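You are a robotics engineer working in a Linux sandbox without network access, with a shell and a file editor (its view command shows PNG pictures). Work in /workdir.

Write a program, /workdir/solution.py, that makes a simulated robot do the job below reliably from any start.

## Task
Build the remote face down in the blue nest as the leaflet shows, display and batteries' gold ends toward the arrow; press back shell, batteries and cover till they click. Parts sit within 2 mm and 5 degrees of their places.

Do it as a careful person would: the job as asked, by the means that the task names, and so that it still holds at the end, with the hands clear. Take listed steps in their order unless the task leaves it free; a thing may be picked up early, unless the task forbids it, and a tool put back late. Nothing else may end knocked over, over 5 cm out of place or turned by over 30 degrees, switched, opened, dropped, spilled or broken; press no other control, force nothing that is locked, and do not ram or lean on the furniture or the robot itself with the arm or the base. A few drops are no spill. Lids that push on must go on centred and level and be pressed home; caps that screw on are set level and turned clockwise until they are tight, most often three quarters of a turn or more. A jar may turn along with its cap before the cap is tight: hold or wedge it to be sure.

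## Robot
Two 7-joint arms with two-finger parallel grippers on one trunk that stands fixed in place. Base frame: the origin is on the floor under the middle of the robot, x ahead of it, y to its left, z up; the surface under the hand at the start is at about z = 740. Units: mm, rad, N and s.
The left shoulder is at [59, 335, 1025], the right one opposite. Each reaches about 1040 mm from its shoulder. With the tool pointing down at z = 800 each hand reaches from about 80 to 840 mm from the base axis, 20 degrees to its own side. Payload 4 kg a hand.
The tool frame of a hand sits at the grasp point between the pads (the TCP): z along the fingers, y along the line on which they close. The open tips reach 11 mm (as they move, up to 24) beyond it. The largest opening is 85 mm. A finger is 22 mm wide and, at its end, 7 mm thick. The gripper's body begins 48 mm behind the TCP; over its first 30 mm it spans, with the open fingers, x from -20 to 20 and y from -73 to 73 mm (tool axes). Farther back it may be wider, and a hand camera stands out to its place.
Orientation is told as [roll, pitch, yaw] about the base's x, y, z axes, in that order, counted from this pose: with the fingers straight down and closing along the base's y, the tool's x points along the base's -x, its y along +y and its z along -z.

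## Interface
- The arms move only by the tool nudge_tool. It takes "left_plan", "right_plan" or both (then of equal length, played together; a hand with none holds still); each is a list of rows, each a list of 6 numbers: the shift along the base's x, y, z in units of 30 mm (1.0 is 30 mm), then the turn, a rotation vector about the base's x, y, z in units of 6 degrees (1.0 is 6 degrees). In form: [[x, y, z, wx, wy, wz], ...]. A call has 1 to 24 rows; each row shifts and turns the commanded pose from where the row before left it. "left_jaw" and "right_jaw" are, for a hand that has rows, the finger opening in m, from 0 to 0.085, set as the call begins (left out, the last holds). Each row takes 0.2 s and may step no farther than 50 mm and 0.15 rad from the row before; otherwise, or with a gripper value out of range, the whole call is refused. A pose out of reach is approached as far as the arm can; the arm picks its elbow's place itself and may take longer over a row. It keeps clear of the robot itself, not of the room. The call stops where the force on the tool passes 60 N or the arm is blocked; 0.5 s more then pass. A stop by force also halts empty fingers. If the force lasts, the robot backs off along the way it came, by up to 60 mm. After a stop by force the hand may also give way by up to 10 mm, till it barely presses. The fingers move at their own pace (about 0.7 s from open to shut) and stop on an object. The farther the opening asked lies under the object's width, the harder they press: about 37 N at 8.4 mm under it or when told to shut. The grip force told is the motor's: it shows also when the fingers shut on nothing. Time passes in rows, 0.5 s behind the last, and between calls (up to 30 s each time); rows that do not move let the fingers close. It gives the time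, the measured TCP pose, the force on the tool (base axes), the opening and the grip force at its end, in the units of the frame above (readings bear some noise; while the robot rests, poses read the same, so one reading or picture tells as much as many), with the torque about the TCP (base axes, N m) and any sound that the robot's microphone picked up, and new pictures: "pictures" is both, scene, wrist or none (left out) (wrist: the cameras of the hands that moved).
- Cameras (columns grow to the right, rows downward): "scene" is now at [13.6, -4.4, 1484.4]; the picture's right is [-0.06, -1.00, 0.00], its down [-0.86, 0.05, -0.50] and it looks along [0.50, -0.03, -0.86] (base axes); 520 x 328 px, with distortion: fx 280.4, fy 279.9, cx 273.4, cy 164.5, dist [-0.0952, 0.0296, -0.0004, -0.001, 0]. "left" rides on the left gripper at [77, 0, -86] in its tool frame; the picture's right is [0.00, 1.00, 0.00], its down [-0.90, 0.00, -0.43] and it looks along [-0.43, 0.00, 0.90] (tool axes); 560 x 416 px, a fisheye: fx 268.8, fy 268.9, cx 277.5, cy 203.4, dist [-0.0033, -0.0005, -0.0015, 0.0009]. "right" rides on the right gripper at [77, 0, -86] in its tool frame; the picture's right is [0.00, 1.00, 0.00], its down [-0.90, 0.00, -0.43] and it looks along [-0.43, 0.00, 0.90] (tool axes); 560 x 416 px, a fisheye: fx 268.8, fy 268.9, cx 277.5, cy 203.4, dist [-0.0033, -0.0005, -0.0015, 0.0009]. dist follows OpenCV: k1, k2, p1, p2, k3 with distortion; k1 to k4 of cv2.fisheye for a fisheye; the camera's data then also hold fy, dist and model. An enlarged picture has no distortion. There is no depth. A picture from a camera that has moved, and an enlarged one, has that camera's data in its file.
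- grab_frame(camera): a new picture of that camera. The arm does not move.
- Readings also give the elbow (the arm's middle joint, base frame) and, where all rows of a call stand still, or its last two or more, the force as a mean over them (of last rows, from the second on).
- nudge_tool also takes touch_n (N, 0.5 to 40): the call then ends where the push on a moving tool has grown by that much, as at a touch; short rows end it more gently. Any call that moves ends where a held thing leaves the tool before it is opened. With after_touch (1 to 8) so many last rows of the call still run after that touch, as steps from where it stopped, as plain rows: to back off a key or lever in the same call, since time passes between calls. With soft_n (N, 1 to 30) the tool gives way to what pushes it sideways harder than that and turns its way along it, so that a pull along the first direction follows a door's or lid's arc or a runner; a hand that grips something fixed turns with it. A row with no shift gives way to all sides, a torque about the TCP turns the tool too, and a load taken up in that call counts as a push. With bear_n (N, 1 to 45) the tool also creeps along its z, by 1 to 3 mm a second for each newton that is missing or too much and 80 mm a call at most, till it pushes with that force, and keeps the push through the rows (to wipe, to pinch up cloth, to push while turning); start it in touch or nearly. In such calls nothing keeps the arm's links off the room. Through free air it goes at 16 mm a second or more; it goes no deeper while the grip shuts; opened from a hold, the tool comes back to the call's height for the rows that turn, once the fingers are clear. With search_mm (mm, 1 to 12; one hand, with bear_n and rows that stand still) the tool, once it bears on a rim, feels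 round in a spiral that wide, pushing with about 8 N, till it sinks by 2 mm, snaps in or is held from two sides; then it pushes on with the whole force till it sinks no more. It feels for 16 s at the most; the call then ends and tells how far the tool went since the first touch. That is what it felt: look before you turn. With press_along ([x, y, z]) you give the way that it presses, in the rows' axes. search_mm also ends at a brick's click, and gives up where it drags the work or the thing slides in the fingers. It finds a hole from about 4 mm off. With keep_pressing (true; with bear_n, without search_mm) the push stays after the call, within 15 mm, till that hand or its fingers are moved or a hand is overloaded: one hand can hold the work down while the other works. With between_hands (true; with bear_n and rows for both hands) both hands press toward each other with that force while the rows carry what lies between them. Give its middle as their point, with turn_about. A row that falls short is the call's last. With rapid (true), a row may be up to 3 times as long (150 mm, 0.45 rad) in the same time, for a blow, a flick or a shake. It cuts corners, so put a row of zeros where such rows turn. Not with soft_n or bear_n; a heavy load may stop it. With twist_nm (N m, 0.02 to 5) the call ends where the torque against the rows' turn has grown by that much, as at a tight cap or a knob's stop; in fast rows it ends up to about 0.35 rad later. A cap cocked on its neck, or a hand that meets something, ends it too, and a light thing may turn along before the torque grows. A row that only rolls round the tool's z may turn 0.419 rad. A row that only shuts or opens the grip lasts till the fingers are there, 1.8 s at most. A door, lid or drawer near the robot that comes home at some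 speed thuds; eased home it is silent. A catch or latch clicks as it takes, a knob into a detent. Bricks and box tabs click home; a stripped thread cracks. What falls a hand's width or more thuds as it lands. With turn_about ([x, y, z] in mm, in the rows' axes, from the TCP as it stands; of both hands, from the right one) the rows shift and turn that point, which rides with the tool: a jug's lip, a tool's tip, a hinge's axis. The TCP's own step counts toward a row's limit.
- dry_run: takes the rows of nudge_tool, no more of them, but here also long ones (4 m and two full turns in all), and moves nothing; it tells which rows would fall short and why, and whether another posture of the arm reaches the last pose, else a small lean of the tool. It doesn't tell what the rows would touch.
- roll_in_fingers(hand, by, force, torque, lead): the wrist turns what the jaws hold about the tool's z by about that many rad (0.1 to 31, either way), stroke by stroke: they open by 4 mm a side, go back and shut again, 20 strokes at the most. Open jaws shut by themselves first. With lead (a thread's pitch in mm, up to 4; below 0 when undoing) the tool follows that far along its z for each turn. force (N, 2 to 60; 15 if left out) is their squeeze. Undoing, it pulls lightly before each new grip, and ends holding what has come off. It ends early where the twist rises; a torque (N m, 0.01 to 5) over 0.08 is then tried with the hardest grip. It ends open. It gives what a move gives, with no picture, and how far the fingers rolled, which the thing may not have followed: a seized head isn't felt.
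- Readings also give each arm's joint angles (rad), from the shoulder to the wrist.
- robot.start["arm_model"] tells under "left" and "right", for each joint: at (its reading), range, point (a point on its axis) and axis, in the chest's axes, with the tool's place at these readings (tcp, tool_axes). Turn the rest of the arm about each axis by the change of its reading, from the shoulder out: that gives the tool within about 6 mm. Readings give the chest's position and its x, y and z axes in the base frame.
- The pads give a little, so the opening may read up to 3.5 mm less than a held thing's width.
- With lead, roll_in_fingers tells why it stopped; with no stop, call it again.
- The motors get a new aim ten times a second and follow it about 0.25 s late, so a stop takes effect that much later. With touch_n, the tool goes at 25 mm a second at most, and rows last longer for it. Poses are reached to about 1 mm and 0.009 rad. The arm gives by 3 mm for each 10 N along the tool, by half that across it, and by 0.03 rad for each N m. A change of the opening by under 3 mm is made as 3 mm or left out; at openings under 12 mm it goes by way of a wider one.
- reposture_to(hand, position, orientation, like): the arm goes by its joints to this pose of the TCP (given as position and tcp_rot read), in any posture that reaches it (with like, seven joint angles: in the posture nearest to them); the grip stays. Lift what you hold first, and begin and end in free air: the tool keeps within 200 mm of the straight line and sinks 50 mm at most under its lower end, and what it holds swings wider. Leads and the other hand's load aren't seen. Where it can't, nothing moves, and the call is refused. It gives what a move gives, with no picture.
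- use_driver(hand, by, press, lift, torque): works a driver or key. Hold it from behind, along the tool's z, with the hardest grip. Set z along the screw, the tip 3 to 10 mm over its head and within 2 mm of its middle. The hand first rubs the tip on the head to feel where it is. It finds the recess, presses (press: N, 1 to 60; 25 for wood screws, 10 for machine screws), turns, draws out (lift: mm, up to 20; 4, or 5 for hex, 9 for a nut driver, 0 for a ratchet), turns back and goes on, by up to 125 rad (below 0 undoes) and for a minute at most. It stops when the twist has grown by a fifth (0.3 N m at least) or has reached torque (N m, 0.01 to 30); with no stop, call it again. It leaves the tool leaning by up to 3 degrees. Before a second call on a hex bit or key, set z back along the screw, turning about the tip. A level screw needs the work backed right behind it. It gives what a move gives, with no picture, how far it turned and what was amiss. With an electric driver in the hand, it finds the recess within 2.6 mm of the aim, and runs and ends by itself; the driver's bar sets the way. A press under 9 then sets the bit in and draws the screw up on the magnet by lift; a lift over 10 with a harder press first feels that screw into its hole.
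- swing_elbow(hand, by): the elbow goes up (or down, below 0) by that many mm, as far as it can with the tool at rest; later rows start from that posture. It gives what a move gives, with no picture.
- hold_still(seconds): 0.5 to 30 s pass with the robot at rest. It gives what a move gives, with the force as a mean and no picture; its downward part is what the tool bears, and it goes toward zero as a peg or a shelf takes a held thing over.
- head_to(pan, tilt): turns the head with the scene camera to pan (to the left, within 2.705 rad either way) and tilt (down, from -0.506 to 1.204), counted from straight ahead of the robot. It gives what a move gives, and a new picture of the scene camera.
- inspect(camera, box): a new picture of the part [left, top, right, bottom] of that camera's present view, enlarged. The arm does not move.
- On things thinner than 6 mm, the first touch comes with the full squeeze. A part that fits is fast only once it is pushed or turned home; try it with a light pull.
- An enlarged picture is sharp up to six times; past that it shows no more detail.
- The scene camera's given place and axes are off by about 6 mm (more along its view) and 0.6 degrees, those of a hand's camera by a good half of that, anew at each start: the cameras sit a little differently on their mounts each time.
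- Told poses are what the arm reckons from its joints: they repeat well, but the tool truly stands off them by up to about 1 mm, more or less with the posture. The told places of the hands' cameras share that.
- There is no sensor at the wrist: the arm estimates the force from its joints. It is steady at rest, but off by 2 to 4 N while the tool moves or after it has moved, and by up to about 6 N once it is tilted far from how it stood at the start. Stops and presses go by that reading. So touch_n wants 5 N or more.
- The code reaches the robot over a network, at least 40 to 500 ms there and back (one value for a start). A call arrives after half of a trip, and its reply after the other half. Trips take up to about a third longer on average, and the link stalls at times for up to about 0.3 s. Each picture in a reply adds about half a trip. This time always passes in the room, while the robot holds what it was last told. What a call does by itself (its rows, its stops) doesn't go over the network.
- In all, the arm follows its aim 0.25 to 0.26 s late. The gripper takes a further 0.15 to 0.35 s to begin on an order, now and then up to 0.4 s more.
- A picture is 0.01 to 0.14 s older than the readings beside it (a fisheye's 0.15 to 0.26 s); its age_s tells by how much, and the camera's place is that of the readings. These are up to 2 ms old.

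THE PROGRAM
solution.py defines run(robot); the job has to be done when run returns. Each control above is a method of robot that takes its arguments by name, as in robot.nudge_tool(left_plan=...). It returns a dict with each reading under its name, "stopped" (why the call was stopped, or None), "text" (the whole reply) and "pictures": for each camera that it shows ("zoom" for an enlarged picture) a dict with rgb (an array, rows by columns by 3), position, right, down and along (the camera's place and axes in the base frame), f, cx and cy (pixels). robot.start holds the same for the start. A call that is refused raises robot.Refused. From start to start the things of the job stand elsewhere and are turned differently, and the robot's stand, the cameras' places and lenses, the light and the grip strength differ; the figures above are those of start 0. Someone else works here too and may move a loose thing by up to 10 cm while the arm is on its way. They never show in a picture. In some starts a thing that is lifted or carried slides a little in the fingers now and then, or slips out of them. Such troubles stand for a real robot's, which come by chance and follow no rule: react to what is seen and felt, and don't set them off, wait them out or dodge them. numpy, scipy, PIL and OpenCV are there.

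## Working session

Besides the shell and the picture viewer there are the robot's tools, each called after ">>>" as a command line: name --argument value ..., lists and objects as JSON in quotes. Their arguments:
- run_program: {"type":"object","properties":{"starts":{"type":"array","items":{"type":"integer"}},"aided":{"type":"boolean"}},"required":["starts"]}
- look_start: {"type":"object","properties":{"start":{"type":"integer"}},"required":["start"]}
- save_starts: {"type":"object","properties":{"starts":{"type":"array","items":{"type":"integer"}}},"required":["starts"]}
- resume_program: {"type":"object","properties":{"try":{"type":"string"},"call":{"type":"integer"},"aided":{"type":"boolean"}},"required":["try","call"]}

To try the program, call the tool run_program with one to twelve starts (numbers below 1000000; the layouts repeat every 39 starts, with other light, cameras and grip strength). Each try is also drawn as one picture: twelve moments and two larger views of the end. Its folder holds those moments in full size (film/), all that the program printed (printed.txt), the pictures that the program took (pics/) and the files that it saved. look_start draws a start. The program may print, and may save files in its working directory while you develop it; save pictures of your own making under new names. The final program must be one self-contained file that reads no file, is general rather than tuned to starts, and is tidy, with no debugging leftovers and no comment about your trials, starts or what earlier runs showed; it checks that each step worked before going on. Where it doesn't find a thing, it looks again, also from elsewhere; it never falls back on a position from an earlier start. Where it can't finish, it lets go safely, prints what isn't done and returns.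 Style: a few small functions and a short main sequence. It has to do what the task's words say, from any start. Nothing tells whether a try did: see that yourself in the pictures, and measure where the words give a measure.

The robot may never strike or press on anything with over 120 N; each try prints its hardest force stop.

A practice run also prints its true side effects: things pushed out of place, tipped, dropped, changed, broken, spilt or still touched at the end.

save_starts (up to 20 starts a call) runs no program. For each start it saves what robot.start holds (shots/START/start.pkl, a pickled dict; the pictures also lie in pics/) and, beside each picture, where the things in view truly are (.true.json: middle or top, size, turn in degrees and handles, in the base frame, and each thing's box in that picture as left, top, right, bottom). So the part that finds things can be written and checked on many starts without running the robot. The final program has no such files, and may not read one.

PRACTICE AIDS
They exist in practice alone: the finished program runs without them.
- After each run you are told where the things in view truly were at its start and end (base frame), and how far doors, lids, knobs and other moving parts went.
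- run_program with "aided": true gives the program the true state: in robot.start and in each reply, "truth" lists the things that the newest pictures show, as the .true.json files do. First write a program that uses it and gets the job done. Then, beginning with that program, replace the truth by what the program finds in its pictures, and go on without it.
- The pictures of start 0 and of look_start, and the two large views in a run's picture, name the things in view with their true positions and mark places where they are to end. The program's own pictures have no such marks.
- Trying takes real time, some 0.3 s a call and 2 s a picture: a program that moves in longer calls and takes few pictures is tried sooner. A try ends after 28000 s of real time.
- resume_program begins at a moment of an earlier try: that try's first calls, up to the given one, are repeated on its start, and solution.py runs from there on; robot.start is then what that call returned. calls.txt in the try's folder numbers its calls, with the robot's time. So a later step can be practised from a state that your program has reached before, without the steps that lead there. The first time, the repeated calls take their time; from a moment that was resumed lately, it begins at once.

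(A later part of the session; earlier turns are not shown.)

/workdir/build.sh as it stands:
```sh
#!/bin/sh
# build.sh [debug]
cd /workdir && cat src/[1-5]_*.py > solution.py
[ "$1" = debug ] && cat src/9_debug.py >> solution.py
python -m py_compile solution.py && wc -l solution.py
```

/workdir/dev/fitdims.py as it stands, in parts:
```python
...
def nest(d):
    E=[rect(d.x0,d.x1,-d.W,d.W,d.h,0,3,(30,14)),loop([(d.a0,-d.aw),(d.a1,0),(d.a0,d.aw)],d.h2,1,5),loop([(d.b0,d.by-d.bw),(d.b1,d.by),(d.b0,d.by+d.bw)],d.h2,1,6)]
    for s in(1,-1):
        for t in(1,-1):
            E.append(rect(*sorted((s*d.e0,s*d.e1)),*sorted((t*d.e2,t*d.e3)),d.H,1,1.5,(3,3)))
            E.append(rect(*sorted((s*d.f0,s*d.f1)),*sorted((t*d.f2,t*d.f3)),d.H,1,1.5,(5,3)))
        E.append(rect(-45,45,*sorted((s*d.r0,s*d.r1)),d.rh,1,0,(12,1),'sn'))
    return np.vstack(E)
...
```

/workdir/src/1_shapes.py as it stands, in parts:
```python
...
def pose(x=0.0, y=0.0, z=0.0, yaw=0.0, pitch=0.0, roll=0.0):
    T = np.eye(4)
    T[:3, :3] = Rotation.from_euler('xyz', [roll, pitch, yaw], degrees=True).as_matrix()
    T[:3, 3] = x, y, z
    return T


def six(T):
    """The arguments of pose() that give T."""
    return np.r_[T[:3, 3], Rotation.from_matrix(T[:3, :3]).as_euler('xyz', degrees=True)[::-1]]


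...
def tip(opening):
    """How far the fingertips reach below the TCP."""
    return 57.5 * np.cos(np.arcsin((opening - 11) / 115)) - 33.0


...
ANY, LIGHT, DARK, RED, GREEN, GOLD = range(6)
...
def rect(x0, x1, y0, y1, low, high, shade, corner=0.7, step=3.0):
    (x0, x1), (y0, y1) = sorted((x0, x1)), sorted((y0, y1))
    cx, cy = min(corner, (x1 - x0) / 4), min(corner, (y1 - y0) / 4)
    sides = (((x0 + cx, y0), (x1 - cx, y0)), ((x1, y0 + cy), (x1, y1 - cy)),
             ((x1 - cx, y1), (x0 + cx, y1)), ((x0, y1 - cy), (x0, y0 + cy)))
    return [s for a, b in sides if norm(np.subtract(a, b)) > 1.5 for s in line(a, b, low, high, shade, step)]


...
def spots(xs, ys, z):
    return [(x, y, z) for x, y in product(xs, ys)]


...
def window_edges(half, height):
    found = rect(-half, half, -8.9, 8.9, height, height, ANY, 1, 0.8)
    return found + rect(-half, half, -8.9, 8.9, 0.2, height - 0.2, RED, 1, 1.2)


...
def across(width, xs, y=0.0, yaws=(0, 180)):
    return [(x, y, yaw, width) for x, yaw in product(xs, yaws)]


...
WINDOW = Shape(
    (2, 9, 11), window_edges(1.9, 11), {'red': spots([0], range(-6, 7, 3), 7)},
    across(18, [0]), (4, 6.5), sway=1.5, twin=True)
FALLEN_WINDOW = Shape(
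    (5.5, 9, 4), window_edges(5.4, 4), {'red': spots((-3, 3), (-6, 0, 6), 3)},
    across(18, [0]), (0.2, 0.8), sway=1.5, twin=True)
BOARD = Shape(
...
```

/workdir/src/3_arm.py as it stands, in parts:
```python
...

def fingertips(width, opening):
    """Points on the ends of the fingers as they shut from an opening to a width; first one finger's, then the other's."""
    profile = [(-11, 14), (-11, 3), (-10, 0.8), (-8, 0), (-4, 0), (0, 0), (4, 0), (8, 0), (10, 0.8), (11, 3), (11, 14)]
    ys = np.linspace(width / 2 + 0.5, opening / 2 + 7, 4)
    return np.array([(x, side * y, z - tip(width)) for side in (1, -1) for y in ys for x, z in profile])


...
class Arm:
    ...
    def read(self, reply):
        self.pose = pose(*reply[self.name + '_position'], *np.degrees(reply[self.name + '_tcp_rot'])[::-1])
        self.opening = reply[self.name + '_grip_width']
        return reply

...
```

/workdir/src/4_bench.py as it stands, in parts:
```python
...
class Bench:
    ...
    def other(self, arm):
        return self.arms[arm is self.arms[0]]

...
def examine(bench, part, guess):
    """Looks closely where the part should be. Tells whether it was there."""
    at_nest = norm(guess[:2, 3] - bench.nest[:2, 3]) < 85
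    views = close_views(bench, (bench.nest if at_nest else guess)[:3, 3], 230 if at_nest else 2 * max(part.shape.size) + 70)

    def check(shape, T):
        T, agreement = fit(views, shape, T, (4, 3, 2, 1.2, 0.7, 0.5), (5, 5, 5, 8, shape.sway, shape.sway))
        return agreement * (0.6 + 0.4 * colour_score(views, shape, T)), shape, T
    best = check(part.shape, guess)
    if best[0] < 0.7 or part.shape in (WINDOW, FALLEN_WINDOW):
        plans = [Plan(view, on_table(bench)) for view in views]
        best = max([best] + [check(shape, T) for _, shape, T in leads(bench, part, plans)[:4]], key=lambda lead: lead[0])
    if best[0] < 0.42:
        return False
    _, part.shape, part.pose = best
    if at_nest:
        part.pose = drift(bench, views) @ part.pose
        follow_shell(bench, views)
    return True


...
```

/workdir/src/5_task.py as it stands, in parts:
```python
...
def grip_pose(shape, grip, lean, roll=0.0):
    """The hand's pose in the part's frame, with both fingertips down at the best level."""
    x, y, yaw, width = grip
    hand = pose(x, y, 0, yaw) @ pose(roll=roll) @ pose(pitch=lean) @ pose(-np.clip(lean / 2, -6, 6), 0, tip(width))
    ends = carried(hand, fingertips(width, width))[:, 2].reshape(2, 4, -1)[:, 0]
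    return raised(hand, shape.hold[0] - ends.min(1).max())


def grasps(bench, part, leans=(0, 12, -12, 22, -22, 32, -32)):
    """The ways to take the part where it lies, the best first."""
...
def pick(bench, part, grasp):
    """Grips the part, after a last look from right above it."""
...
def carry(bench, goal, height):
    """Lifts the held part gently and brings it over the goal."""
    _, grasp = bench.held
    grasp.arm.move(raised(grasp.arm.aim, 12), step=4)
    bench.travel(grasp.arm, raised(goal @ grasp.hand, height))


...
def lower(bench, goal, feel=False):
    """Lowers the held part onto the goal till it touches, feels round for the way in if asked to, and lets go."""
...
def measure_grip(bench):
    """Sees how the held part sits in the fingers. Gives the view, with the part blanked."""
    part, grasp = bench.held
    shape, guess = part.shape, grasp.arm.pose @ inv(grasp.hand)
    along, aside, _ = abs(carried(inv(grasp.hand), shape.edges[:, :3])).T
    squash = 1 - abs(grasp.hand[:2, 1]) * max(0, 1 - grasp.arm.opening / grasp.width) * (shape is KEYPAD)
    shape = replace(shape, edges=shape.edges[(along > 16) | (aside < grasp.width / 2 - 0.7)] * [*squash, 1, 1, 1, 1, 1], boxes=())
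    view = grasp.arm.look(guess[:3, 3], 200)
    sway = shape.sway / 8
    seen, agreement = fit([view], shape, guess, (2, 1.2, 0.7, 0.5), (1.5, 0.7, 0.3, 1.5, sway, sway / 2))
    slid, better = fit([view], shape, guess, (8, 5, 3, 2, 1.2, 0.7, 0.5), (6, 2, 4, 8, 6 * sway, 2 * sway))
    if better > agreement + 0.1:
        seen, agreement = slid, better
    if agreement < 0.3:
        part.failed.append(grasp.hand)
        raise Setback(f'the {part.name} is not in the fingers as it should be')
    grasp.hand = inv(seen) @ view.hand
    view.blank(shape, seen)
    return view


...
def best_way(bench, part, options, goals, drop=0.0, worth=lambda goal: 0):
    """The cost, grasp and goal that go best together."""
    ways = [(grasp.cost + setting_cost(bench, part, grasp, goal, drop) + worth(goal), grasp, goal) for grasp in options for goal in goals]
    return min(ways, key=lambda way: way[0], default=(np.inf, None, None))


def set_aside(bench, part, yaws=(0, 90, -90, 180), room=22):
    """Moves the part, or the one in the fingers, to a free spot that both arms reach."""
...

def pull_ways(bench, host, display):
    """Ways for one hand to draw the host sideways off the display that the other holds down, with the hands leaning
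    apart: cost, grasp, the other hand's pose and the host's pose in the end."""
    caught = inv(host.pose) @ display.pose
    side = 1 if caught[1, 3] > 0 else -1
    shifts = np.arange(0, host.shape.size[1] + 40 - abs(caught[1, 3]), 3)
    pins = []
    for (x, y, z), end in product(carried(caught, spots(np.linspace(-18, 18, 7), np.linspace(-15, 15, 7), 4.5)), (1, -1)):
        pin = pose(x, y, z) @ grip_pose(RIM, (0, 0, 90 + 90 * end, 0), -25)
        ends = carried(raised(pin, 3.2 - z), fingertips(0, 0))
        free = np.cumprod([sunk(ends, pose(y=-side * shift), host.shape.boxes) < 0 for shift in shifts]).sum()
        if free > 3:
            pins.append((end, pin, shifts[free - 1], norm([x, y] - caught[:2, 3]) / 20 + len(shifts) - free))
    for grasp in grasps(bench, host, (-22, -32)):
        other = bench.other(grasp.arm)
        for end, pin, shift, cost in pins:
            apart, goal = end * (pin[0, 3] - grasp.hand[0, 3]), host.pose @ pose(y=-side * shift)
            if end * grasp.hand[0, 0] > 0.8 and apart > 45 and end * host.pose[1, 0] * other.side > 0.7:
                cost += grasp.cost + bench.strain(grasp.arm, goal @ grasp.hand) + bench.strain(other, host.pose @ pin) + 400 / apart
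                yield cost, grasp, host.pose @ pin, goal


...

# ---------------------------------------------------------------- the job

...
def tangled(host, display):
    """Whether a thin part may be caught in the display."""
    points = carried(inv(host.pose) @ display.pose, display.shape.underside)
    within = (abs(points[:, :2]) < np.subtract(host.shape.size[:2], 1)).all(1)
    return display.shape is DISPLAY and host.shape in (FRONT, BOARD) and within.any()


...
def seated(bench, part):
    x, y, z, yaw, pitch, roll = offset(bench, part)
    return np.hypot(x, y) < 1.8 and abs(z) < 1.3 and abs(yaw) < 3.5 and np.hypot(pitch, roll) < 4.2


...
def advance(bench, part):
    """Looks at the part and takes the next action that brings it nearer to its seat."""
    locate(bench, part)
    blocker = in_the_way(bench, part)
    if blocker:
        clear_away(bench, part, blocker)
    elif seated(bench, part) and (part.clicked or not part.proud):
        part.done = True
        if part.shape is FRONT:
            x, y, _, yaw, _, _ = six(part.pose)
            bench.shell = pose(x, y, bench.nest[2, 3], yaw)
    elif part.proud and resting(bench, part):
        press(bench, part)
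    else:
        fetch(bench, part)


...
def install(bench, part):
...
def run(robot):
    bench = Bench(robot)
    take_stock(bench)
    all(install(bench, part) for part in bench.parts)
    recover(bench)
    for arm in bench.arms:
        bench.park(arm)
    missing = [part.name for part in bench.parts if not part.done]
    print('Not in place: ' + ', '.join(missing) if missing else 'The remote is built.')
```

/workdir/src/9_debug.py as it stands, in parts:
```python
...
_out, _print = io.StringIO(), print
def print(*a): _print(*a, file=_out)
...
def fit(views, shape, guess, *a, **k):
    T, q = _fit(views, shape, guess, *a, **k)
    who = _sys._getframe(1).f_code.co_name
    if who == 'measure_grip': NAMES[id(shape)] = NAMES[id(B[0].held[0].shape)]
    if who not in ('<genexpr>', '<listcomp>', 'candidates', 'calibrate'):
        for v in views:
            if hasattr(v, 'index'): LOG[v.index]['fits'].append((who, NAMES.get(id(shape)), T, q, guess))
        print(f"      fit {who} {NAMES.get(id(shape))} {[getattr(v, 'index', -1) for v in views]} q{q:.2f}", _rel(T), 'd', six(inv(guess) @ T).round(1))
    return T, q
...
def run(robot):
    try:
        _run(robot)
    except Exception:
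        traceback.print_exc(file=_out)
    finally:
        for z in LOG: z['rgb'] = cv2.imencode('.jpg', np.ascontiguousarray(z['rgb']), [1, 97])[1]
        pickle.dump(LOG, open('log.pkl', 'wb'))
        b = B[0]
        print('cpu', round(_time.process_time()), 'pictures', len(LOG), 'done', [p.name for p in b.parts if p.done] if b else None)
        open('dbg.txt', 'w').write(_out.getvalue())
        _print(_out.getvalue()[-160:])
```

View /tmp/m.png

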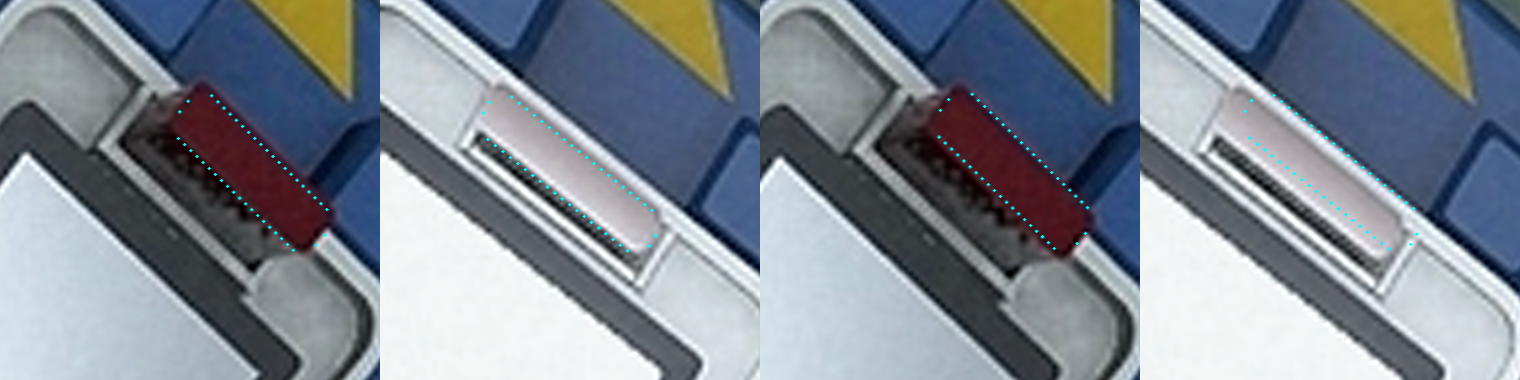

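```bash
cd /workdir && cp src/5_task.py dev/task_with_pull.py && python - <<'E'
p='/workdir/src/1_shapes.py'; s=open(p).read()
s=s.replace("ANY, 1, 0.8)\n    return found + rect(-half, half, -8.9, 8.9, 0.2, height - 0.2, RED, 1, 1.2)","ANY, 1, 0.6)\n    return found + rect(-half, half, -8.9, 8.9, 0.2, height - 0.2, RED, 1, 1.8)")
s=s.replace("spots([0], range(-6, 7, 3), 7)","spots([0], range(-6, 7, 3), 11)").replace("across(18, [0]), (0.2, 0.8)","across(18, (-1, 1)), (0.2, 0.8)")
open(p,'w').write(s)
p='/workdir/src/4_bench.py'; s=open(p).read()
s=s.replace('''    def check(shape, T):
        T, agreement = fit(views, shape, T, (4, 3, 2, 1.2, 0.7, 0.5), (5, 5, 5, 8, shape.sway, shape.sway))
''','''    def check(shape, T):
        T, agreement = max((fit(views, shape, T, (*wide, 1.2, 0.7, 0.5), (5, 5, 5, 8, shape.sway, shape.sway))
                            for wide in ((), (4, 3, 2))), key=lambda found: found[1])
''')
s=s.replace("if best[0] < 0.7 or part.shape in (WINDOW, FALLEN_WINDOW):","if best[0] < 0.7:")
open(p,'w').write(s)
p='/workdir/src/3_arm.py'; s=open(p).read()
s=s.replace('''

def fingertips(''','''

class Hopeless(Exception):
    """The job cannot be finished."""


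def fingertips(''')
open(p,'w').write(s)
p='/workdir/src/5_task.py'; s=open(p).read()
s=s.replace("pose(-np.clip(lean / 2, -6, 6), 0, tip(width))","pose(-np.clip(lean / 2, -8, 8), 0, tip(width) - 3)")
s=s.replace("(6, 2, 4, 8, 6 * sway, 2 * sway))","(6, 2, min(4, max(shape.size) / 15), 8, 6 * sway, 2 * sway))")
s=s.replace("    if better > agreement + 0.1:","    if better > agreement + 0.15:")
a=s.index('def pull_ways'); b=s.index('# ---------------------------------------------------------------- the job')
s=s[:a]+'''def stand_up(bench, part):
    """Takes the fallen window with the hand leaning far over, swings it upright and sets it on its narrow rest."""
    rests = [bench.nest @ pose(50, -292, 0, yaw) for yaw in (0, 90, 180, 270)]
    goals = [rest @ pose(z=5.5, pitch=pitch) @ pose(z=-2) for rest in rests for pitch in (90, -90)]
    cost, grasp, goal = best_way(bench, part, grasps(bench, part, (55,)), goals, 1)
    if cost > 22:
        return set_aside(bench, part)
    pick(bench, part, grasp)
    carry(bench, goal, 22)
    lower(bench, goal)
    part.shape, part.pose = WINDOW, pose(*goal[:2, 3], bench.nest[2, 3], six(goal @ grasp.hand)[3])


def untangle(bench, host, display):
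    """Lifts a part away from the display, unless the two are wedged into each other."""
    caught = inv(host.pose) @ display.pose
    set_aside(bench, host, room=45)
    if examine(bench, display, host.pose @ caught) and tangled(host, display):
        raise Hopeless(f'the display is wedged in the {host.name}')


'''+s[b:]
s=s.replace('''    elif seated(bench, part) and (part.clicked''','''    elif part.shape is FALLEN_WINDOW:
        stand_up(bench, part)
    elif seated(bench, part) and (part.clicked''')
s=s.replace('''    all(install(bench, part) for part in bench.parts)
''','''    try:
        all(install(bench, part) for part in bench.parts)
    except Hopeless as reason:
        print('Giving up:', reason)
''')
open(p,'w').write(s)
p='/workdir/src/9_debug.py'; s=open(p).read()
s=s.replace("    who = _sys._getframe(1).f_code.co_name\n","    who = _sys._getframe(1).f_code.co_name\n    if who == '<genexpr>' and _sys._getframe(2).f_code.co_name == 'check': who = 'check'\n")
s=s.replace("_print(_out.getvalue()[-160:])","_print(_out.getvalue().splitlines()[-2][:60])")
open(p,'w').write(s)
E
./build.sh debug; cat > lg.sh <<'E'
#!/bin/sh
# lg.sh RUN from-pattern nlines : compact log
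awk -v p="$2" '$0~p{f=1} f' runs/$1/dbg.txt | grep -vE "fit (check|drift|follow)" | sed -E 's/ +/ /g; s/\[ /[/g; s/np.float64//; s/array//; s/stopped in row [0-9]+ \((left|right) hand\): /!/; s/the force on the tool changed.*/touch/' | cut -c1-${4:-150} | head -${3:-40}
E
chmod +x lg.sh
```

```text
1224 solution.py
```

>>> run_program --starts '[2,25,30]'

```text
start 2: the program ran to its end; ended at 594 s after 310 calls; force stops 0; side effects: none; picture: runs/034_start2/film.png
truly, at the start (base frame, mm): front shell middle [478.0, 120.0, 744.0], turned -163.0 degrees; rubber keypad middle [678.0, 401.0, 743.0], turned -80.0 degrees; display middle [674.0, 221.0, 754.0], turned -84.0 degrees; circuit board middle [662.0, 87.0, 751.0], turned -88.0 degrees; infrared window middle [697.0, -254.0, 749.0], turned -82.0 degrees; back shell middle [469.0, -110.0, 751.0], turned -82.0 degrees; small battery middle [577.0, -206.0, 757.0], turned -90.0 degrees; small battery middle [577.0, -281.0, 757.0], turned -90.0 degrees; battery cover middle [475.0, -338.0, 743.0], turned -136.0 degrees; leaflet middle [865.0, 55.0, 873.0], turned -88.0 degrees
truly, at the end (base frame, mm): front shell middle [625.0, 10.0, 756.0], turned -90.0 degrees; rubber keypad middle [613.0, 10.0, 754.0], turned -90.0 degrees; display middle [671.0, 10.0, 755.0], turned -90.0 degrees; circuit board middle [662.0, 87.0, 751.0], turned -88.0 degrees; infrared window middle [712.0, 10.0, 752.0], turned -90.0 degrees; back shell middle [469.0, -110.0, 751.0], turned -82.0 degrees; small battery middle [577.0, -206.0, 757.0], turned -90.0 degrees; small battery middle [577.0, -281.0, 757.0], turned -90.0 degrees; battery cover middle [475.0, -338.0, 743.0], turned -136.0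 degrees
Not in place: infrared window, circuit board, back shell, fi

start 25: the program ran to its end; ended at 817 s after 340 calls; force stops 0; side effects: none; picture: runs/034_start25/film.png
truly, at the start (base frame, mm): front shell middle [593.0, 290.0, 753.0], turned 121.0 degrees; rubber keypad middle [497.0, 50.0, 743.0], turned -108.0 degrees; display middle [725.0, 225.0, 754.0], turned -90.0 degrees; circuit board middle [772.0, 314.0, 750.0], turned 152.0 degrees; infrared window middle [710.0, -272.0, 746.0], turned -94.0 degrees; back shell middle [485.0, -222.0, 749.0], turned 11.0 degrees; small battery middle [627.0, -206.0, 757.0], turned -90.0 degrees; small battery middle [627.0, -281.0, 757.0], turned -90.0 degrees; battery cover middle [492.0, -64.0, 743.0], turned -52.0 degrees
truly, at the end (base frame, mm): front shell middle [675.0, 10.0, 756.0], turned -90.0 degrees; rubber keypad middle [662.0, 10.0, 754.0], turned -90.0 degrees; display middle [721.0, 9.0, 755.0], turned -90.0 degrees; circuit board middle [772.0, 314.0, 750.0], turned 152.0 degrees; infrared window middle [456.0, 0.0, 742.0], turned -90.0 degrees; back shell middle [485.0, -222.0, 749.0], turned 11.0 degrees; small battery middle [627.0, -206.0, 757.0], turned -90.0 degrees; small battery middle [627.0, -281.0, 757.0], turned -90.0 degrees; battery cover middle [492.0, -64.0, 743.0], turned -52.0 degrees
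Not in place: infrared window, circuit board, back shell, fi

start 30: the program ran to its end; ended at 874 s after 447 calls; force stops 1, the hardest at 60 N; side effects: none; picture: runs/034_start30/film.png
truly, at the start (base frame, mm): front shell middle [480.0, 250.0, 746.0], turned 148.0 degrees; rubber keypad middle [456.0, 21.0, 743.0], turned 54.0 degrees; display middle [675.0, 275.0, 754.0], turned -90.0 degrees; circuit board middle [615.0, 432.0, 752.0], turned 12.0 degrees; infrared window middle [624.0, -225.0, 749.0], turned -109.0 degrees; back shell middle [625.0, -75.0, 753.0], turned -90.0 degrees; small battery middle [577.0, -156.0, 757.0], turned -90.0 degrees; small battery middle [577.0, -231.0, 757.0], turned -90.0 degrees; battery cover middle [503.0, -163.0, 745.0], turned 24.0 degrees
truly, at the end (base frame, mm): front shell middle [625.0, 60.0, 756.0], turned -90.0 degrees; rubber keypad middle [611.0, 60.0, 754.0], turned -90.0 degrees; display middle [670.0, 59.0, 755.0], turned -90.0 degrees; circuit board middle [615.0, 432.0, 752.0], turned 12.0 degrees; infrared window middle [714.0, 59.0, 740.0], turned -88.0 degrees; back shell middle [625.0, -75.0, 753.0], turned -90.0 degrees; small battery middle [577.0, -156.0, 757.0], turned -90.0 degrees; small battery middle [577.0, -231.0, 757.0], turned -90.0 degrees; battery cover middle [503.0, -163.0, 745.0], turned 24.0 degrees
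Not in place: infrared window, circuit board, back shell, fi
```

```bash
cd /workdir && ls && ls runs | tail -12
```

```text
__pycache__
build.sh
crop.py
dev
lg.sh
mos.py
pics
refit.py
resid.py
runs
shots
show.py
solution.py
src
start0
truth.py
026_start30
027_start11
028_start11
029_start11
030_start11
031_start11
032_start11
033_start11
034_start2
034_start25
034_start30
tmp
```

```bash
cd /workdir && cat src/5_task.py
```

```text
# ---------------------------------------------------------------- handling parts


@dataclass(eq=False)
class Grasp:
    """hand: the hand's pose in the part's frame."""
    arm: Arm
    hand: np.ndarray
    width: float
    cost: float = 0.0


def grip_pose(shape, grip, lean, roll=0.0):
    """The hand's pose in the part's frame, with both fingertips down at the best level."""
    x, y, yaw, width = grip
    hand = pose(x, y, 0, yaw) @ pose(roll=roll) @ pose(pitch=lean) @ pose(-np.clip(lean / 2, -8, 8), 0, tip(width) - 3)
    ends = carried(hand, fingertips(width, width))[:, 2].reshape(2, 4, -1)[:, 0]
    return raised(hand, shape.hold[0] - ends.min(1).max())


def grasps(bench, part, leans=(0, 12, -12, 22, -22, 32, -32)):
    """The ways to take the part where it lies, the best first."""
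    found = []
    for grip in part.shape.grips:
        slope = six(part.pose @ pose(yaw=grip[2]))[5]
        for lean, roll in product(leans, (0, -slope / 2, -slope) if abs(slope) > 3 else (0,)):
            hand = part.pose @ grip_pose(part.shape, grip, lean, roll)
            rise = max(0, bench.clash(carried(hand, fingertips(grip[3], grip[3] + 6)), part))
            hand = inv(part.pose) @ raised(hand, rise)
            cost = (8 * (rise / np.ptp(part.shape.hold)) ** 2 + norm(grip[:2]) / 40 + 2 * (lean / 30) ** 2 + 3 * (roll / 8) ** 2
                    + sum(6 * np.exp(-norm(six(inv(hand) @ tried)) / 20) for tried in part.failed))
            found += [Grasp(arm, hand, grip[3], cost + bench.strain(arm, part.pose @ hand)) for arm in bench.arms]
    return sorted((grasp for grasp in found if grasp.cost < np.inf), key=lambda grasp: grasp.cost)


def setting_cost(bench, part, grasp, goal, drop=0.0):
    """How awkward it is to set the part down at the goal with that grasp."""
    hand = goal @ grasp.hand
    fall = max(0, bench.clash(carried(hand, fingertips(grasp.width, grasp.width + 5)), part))
    return bench.strain(grasp.arm, hand) + fall / 2 + 6 * max(0, fall - drop)


def pick(bench, part, grasp):
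    """Grips the part, after a last look from right above it."""
    arm = grasp.arm
    bench.travel(arm, raised(part.pose @ grasp.hand, 40), grasp.width + 22)
    view = arm.look(part.pose[:3, 3], 2 * max(part.shape.size) + 40)
    seen, agreement = fit([view], part.shape, part.pose, (2, 1.2, 0.7, 0.5), (1, 1, 0.1, 1, 0.1, 0.1))
    if agreement < 0.35:
        raise Setback(f'the {part.name} has moved')
    hand = seen @ grasp.hand
    arm.move(raised(hand, 28), opening=grasp.width + 6, rest=3)
    arm.move(raised(hand, 14), raised(hand, -0.7), step=4, touch_n=7)
    arm.move(opening=grasp.width - (4 if grasp.width > 15 else 8), rest=5)
    if abs(arm.opening - grasp.width + 0.3) > 2:
        part.failed.append(grasp.hand)
        let_go(arm, grasp.width + 6)
        raise Setback(f'the grip on the {part.name} missed')
    bench.held = part, grasp
    held = inv(arm.pose) @ seen
    grasp.hand = inv(pose(y=-carried(held, [*grasp.hand[:2, 3], 0])[1]) @ held)


def carry(bench, goal, height):
    """Lifts the held part gently and brings it over the goal."""
    _, grasp = bench.held
    grasp.arm.move(raised(grasp.arm.aim, 12), step=4)
    bench.travel(grasp.arm, raised(goal @ grasp.hand, height))


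def let_go(arm, opening):
    arm.move(opening=opening, rest=4)
    arm.move(raised(arm.aim, 15), step=5)


def lower(bench, goal, feel=False):
    """Lowers the held part onto the goal till it touches, feels round for the way in if asked to, and lets go."""
    part, grasp = bench.held
    hand = goal @ grasp.hand
    grasp.arm.move(raised(hand, -3), step=2, touch_n=6)
    if feel and grasp.arm.pose[2, 3] > hand[2, 3] + 1.3:
        grasp.arm.move(rest=2, bear_n=9, search_mm=2.5, press_along=[0, 0, -1])
    part.pose, bench.held = goal, None
    let_go(grasp.arm, grasp.width + 5)


def measure_grip(bench):
    """Sees how the held part sits in the fingers. Gives the view, with the part blanked."""
    part, grasp = bench.held
    shape, guess = part.shape, grasp.arm.pose @ inv(grasp.hand)
    along, aside, _ = abs(carried(inv(grasp.hand), shape.edges[:, :3])).T
    squash = 1 - abs(grasp.hand[:2, 1]) * max(0, 1 - grasp.arm.opening / grasp.width) * (shape is KEYPAD)
    shape = replace(shape, edges=shape.edges[(along > 16) | (aside < grasp.width / 2 - 0.7)] * [*squash, 1, 1, 1, 1, 1], boxes=())
    view = grasp.arm.look(guess[:3, 3], 200)
    sway = shape.sway / 8
    seen, agreement = fit([view], shape, guess, (2, 1.2, 0.7, 0.5), (1.5, 0.7, 0.3, 1.5, sway, sway / 2))
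    slid, better = fit([view], shape, guess, (8, 5, 3, 2, 1.2, 0.7, 0.5), (6, 2, min(4, max(shape.size) / 15), 8, 6 * sway, 2 * sway))
    if better > agreement + 0.15:
        seen, agreement = slid, better
    if agreement < 0.3:
        part.failed.append(grasp.hand)
        raise Setback(f'the {part.name} is not in the fingers as it should be')
    grasp.hand = inv(seen) @ view.hand
    view.blank(shape, seen)
    return view


def insert(bench, seat):
    """Brings the held part over its seat, lines it up by sight and sets it in."""
    part, grasp = bench.held
    goal = raised(seat, part.proud)
    carry(bench, goal, 26)
    for height in (11, 8):
        goal = raised(inv(drift(bench, [measure_grip(bench)])) @ seat, part.proud)
        if setting_cost(bench, part, grasp, goal, part.drop + 2) > 25:
            raise Setback(f'the {part.name} cannot be set in as it is held')
        grasp.arm.move(raised(goal @ grasp.hand, height), step=8, rest=2)
    lower(bench, goal, feel=part.shape is WINDOW)


def free_spots(bench, part, yaws, room):
    """Level poses on the bare table before the trays, with that much room at the part's sides."""
    length, width, _ = np.add(part.shape.size, (22, room, 0))
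    outline = np.array(spots(np.linspace(-length, length, 15), np.linspace(-width, width, 13), 0.5))
    poses = [pose(x, y, TABLE, yaw) for x in np.arange(420, bench.nest[0, 3] - 120, 35) for y in range(-280, 281, 35) for yaw in yaws]
    return [raised(T, -part.shape.underside[0, 2]) for T in poses if bench.clash(carried(T, outline), part) < 0]


def best_way(bench, part, options, goals, drop=0.0, worth=lambda goal: 0):
    """The cost, grasp and goal that go best together."""
    ways = [(grasp.cost + setting_cost(bench, part, grasp, goal, drop) + worth(goal), grasp, goal) for grasp in options for goal in goals]
    return min(ways, key=lambda way: way[0], default=(np.inf, None, None))


def set_aside(bench, part, yaws=(0, 90, -90, 180), room=22):
    """Moves the part, or the one in the fingers, to a free spot that both arms reach."""
    def worth(goal):
        return norm(goal[:2, 3] - [450, 0]) / 150 + abs(six(goal)[3]) / 90
    options = [bench.held[1]] if bench.held else grasps(bench, part)[:8]
    goals = free_spots(bench, part, yaws, room) or free_spots(bench, part, yaws, 15)
    cost, grasp, goal = best_way(bench, part, options, sorted(goals, key=worth)[:60], 6, worth)
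    if cost == np.inf:
        raise Setback(f'there is no way to move the {part.name} aside')
    if not bench.held:
        pick(bench, part, grasp)
    carry(bench, goal, 22)
    lower(bench, goal)


def fetch(bench, part):
    """Takes the part to its seat; or, if no grasp suits both places, to a spot from where one will."""
    options = grasps(bench, part)
    seats = bench.seats(part)
    cost, grasp, goal = best_way(bench, part, options, [raised(seat, part.proud) for seat in seats], part.drop)
    if not options or cost > options[0].cost + 12:
        return set_aside(bench, part)
    pick(bench, part, grasp)
    insert(bench, raised(goal, -part.proud))


def reach_to_press(bench, point):
    """Brings the shut fingertips of the handier arm over a point. Gives that arm and its pose at the point."""
    ways = [(arm, pose(*point) @ grip_pose(RIM, (0, 0, yaw, 0), lean)) for arm in bench.arms
            for yaw in six(bench.shell)[3] + np.array([0, 180]) for lean in (0, 12, -12, 22, -22, 32, -32)]
    arm, hand = min(ways, key=lambda way: bench.strain(*way) + norm(way[0].unwound(way[1]) - way[0].unwound(way[0].aim)) / 800)
    bench.travel(arm, raised(hand, 25), 0)
    arm.move(raised(hand, 5), step=10, rest=2)
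    return arm, hand


def press(bench, part):
    arm, hand = reach_to_press(bench, carried(part.pose, [0, 0, part.shape.size[2]]))
    reply = arm.move(raised(hand, -part.proud - 14), step=1.5, touch_n=34)
    part.clicked |= 'snap' in reply['text'] or 'click' in reply['text']
    arm.move(raised(hand, 15), step=6)
    part.pose = raised(part.pose, -part.proud) if part.clicked else part.pose


def stand_up(bench, part):
    """Takes the fallen window with the hand leaning far over, swings it upright and sets it on its narrow rest."""
    rests = [bench.nest @ pose(50, -292, 0, yaw) for yaw in (0, 90, 180, 270)]
    goals = [rest @ pose(z=5.5, pitch=pitch) @ pose(z=-2) for rest in rests for pitch in (90, -90)]
    cost, grasp, goal = best_way(bench, part, grasps(bench, part, (55,)), goals, 1)
    if cost > 22:
        return set_aside(bench, part)
    pick(bench, part, grasp)
    carry(bench, goal, 22)
    lower(bench, goal)
    part.shape, part.pose = WINDOW, pose(*goal[:2, 3], bench.nest[2, 3], six(goal @ grasp.hand)[3])


def untangle(bench, host, display):
    """Lifts a part away from the display, unless the two are wedged into each other."""
    caught = inv(host.pose) @ display.pose
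    set_aside(bench, host, room=45)
    if examine(bench, display, host.pose @ caught) and tangled(host, display):
        raise Hopeless(f'the display is wedged in the {host.name}')


# ---------------------------------------------------------------- the job


def offset(bench, part):
    """How the part lies relative to its seat: x, y, z, yaw, pitch and roll."""
    return min((six(inv(seat) @ part.pose) for seat in bench.seats(part)), key=lambda off: abs(off[3]))


def lies_on(a, b):
    """Whether a part lies on another."""
    points = carried(inv(b.pose) @ a.pose, a.shape.underside)
    within = (abs(points[:, :2]) < np.subtract(b.shape.size[:2], 1)).all(1)
    return within.any() and points[within, 2].mean() > b.shape.underside[0, 2] + 1


def tangled(host, display):
    """Whether a thin part may be caught in the display."""
    points = carried(inv(host.pose) @ display.pose, display.shape.underside)
    within = (abs(points[:, :2]) < np.subtract(host.shape.size[:2], 1)).all(1)
    return display.shape is DISPLAY and host.shape in (FRONT, BOARD) and within.any()


def on_nest(bench, part):
    return (abs(carried(inv(bench.nest) @ part.pose, part.shape.underside)[:, :2]) < [84, 38]).all(1).any()


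def in_the_way(bench, part):
    """A loose part that lies on the nest or on this part or is tangled with it, if there is one."""
    return next((other for other in bench.others(part) if not other.done
                 and (on_nest(bench, other) or lies_on(other, part) or tangled(other, part) or tangled(part, other))), None)


def clear_away(bench, part, blocker):
    locate(bench, blocker)
    if tangled(part, blocker):
        untangle(bench, part, blocker)
    elif tangled(blocker, part):
        untangle(bench, blocker, part)
    elif in_the_way(bench, part) is blocker:
        set_aside(bench, blocker)


def seated(bench, part):
    x, y, z, yaw, pitch, roll = offset(bench, part)
    return np.hypot(x, y) < 1.8 and abs(z) < 1.3 and abs(yaw) < 3.5 and np.hypot(pitch, roll) < 4.2


def resting(bench, part):
    x, y, z, yaw, pitch, roll = offset(bench, part)
    return np.hypot(x, y) < 2.2 and z < part.proud + 2.5 and abs(yaw) < 4 and np.hypot(pitch, roll) < 8


def advance(bench, part):
    """Looks at the part and takes the next action that brings it nearer to its seat."""
    locate(bench, part)
    blocker = in_the_way(bench, part)
    if blocker:
        clear_away(bench, part, blocker)
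    elif part.shape is FALLEN_WINDOW:
        stand_up(bench, part)
    elif seated(bench, part) and (part.clicked or not part.proud):
        part.done = True
        if part.shape is FRONT:
            x, y, _, yaw, _, _ = six(part.pose)
            bench.shell = pose(x, y, bench.nest[2, 3], yaw)
    elif part.proud and resting(bench, part):
        press(bench, part)
    else:
        fetch(bench, part)


def recover(bench):
    """After a setback, puts down what is still held and frees the hands."""
    if bench.held:
        part, grasp = bench.held
        grasp.arm.move(rest=3)
        if grasp.arm.opening > grasp.width - 2.5:
            return set_aside(bench, part)
        x, y, _, yaw, _, _ = six(grasp.arm.pose @ inv(grasp.hand))
        part.pose, bench.held = pose(x, y, TABLE + 6, yaw), None


def install(bench, part):
    for _ in range(12):
        try:
            recover(bench)
            advance(bench, part)
        except Setback as setback:
            print('Trying again:', setback)
        if part.done:
            return True
    return False


def run(robot):
    bench = Bench(robot)
    take_stock(bench)
    try:
        all(install(bench, part) for part in bench.parts)
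    except Hopeless as reason:
        print('Giving up:', reason)
    recover(bench)
    for arm in bench.arms:
        bench.park(arm)
    missing = [part.name for part in bench.parts if not part.done]
    print('Not in place: ' + ', '.join(missing) if missing else 'The remote is built.')
```

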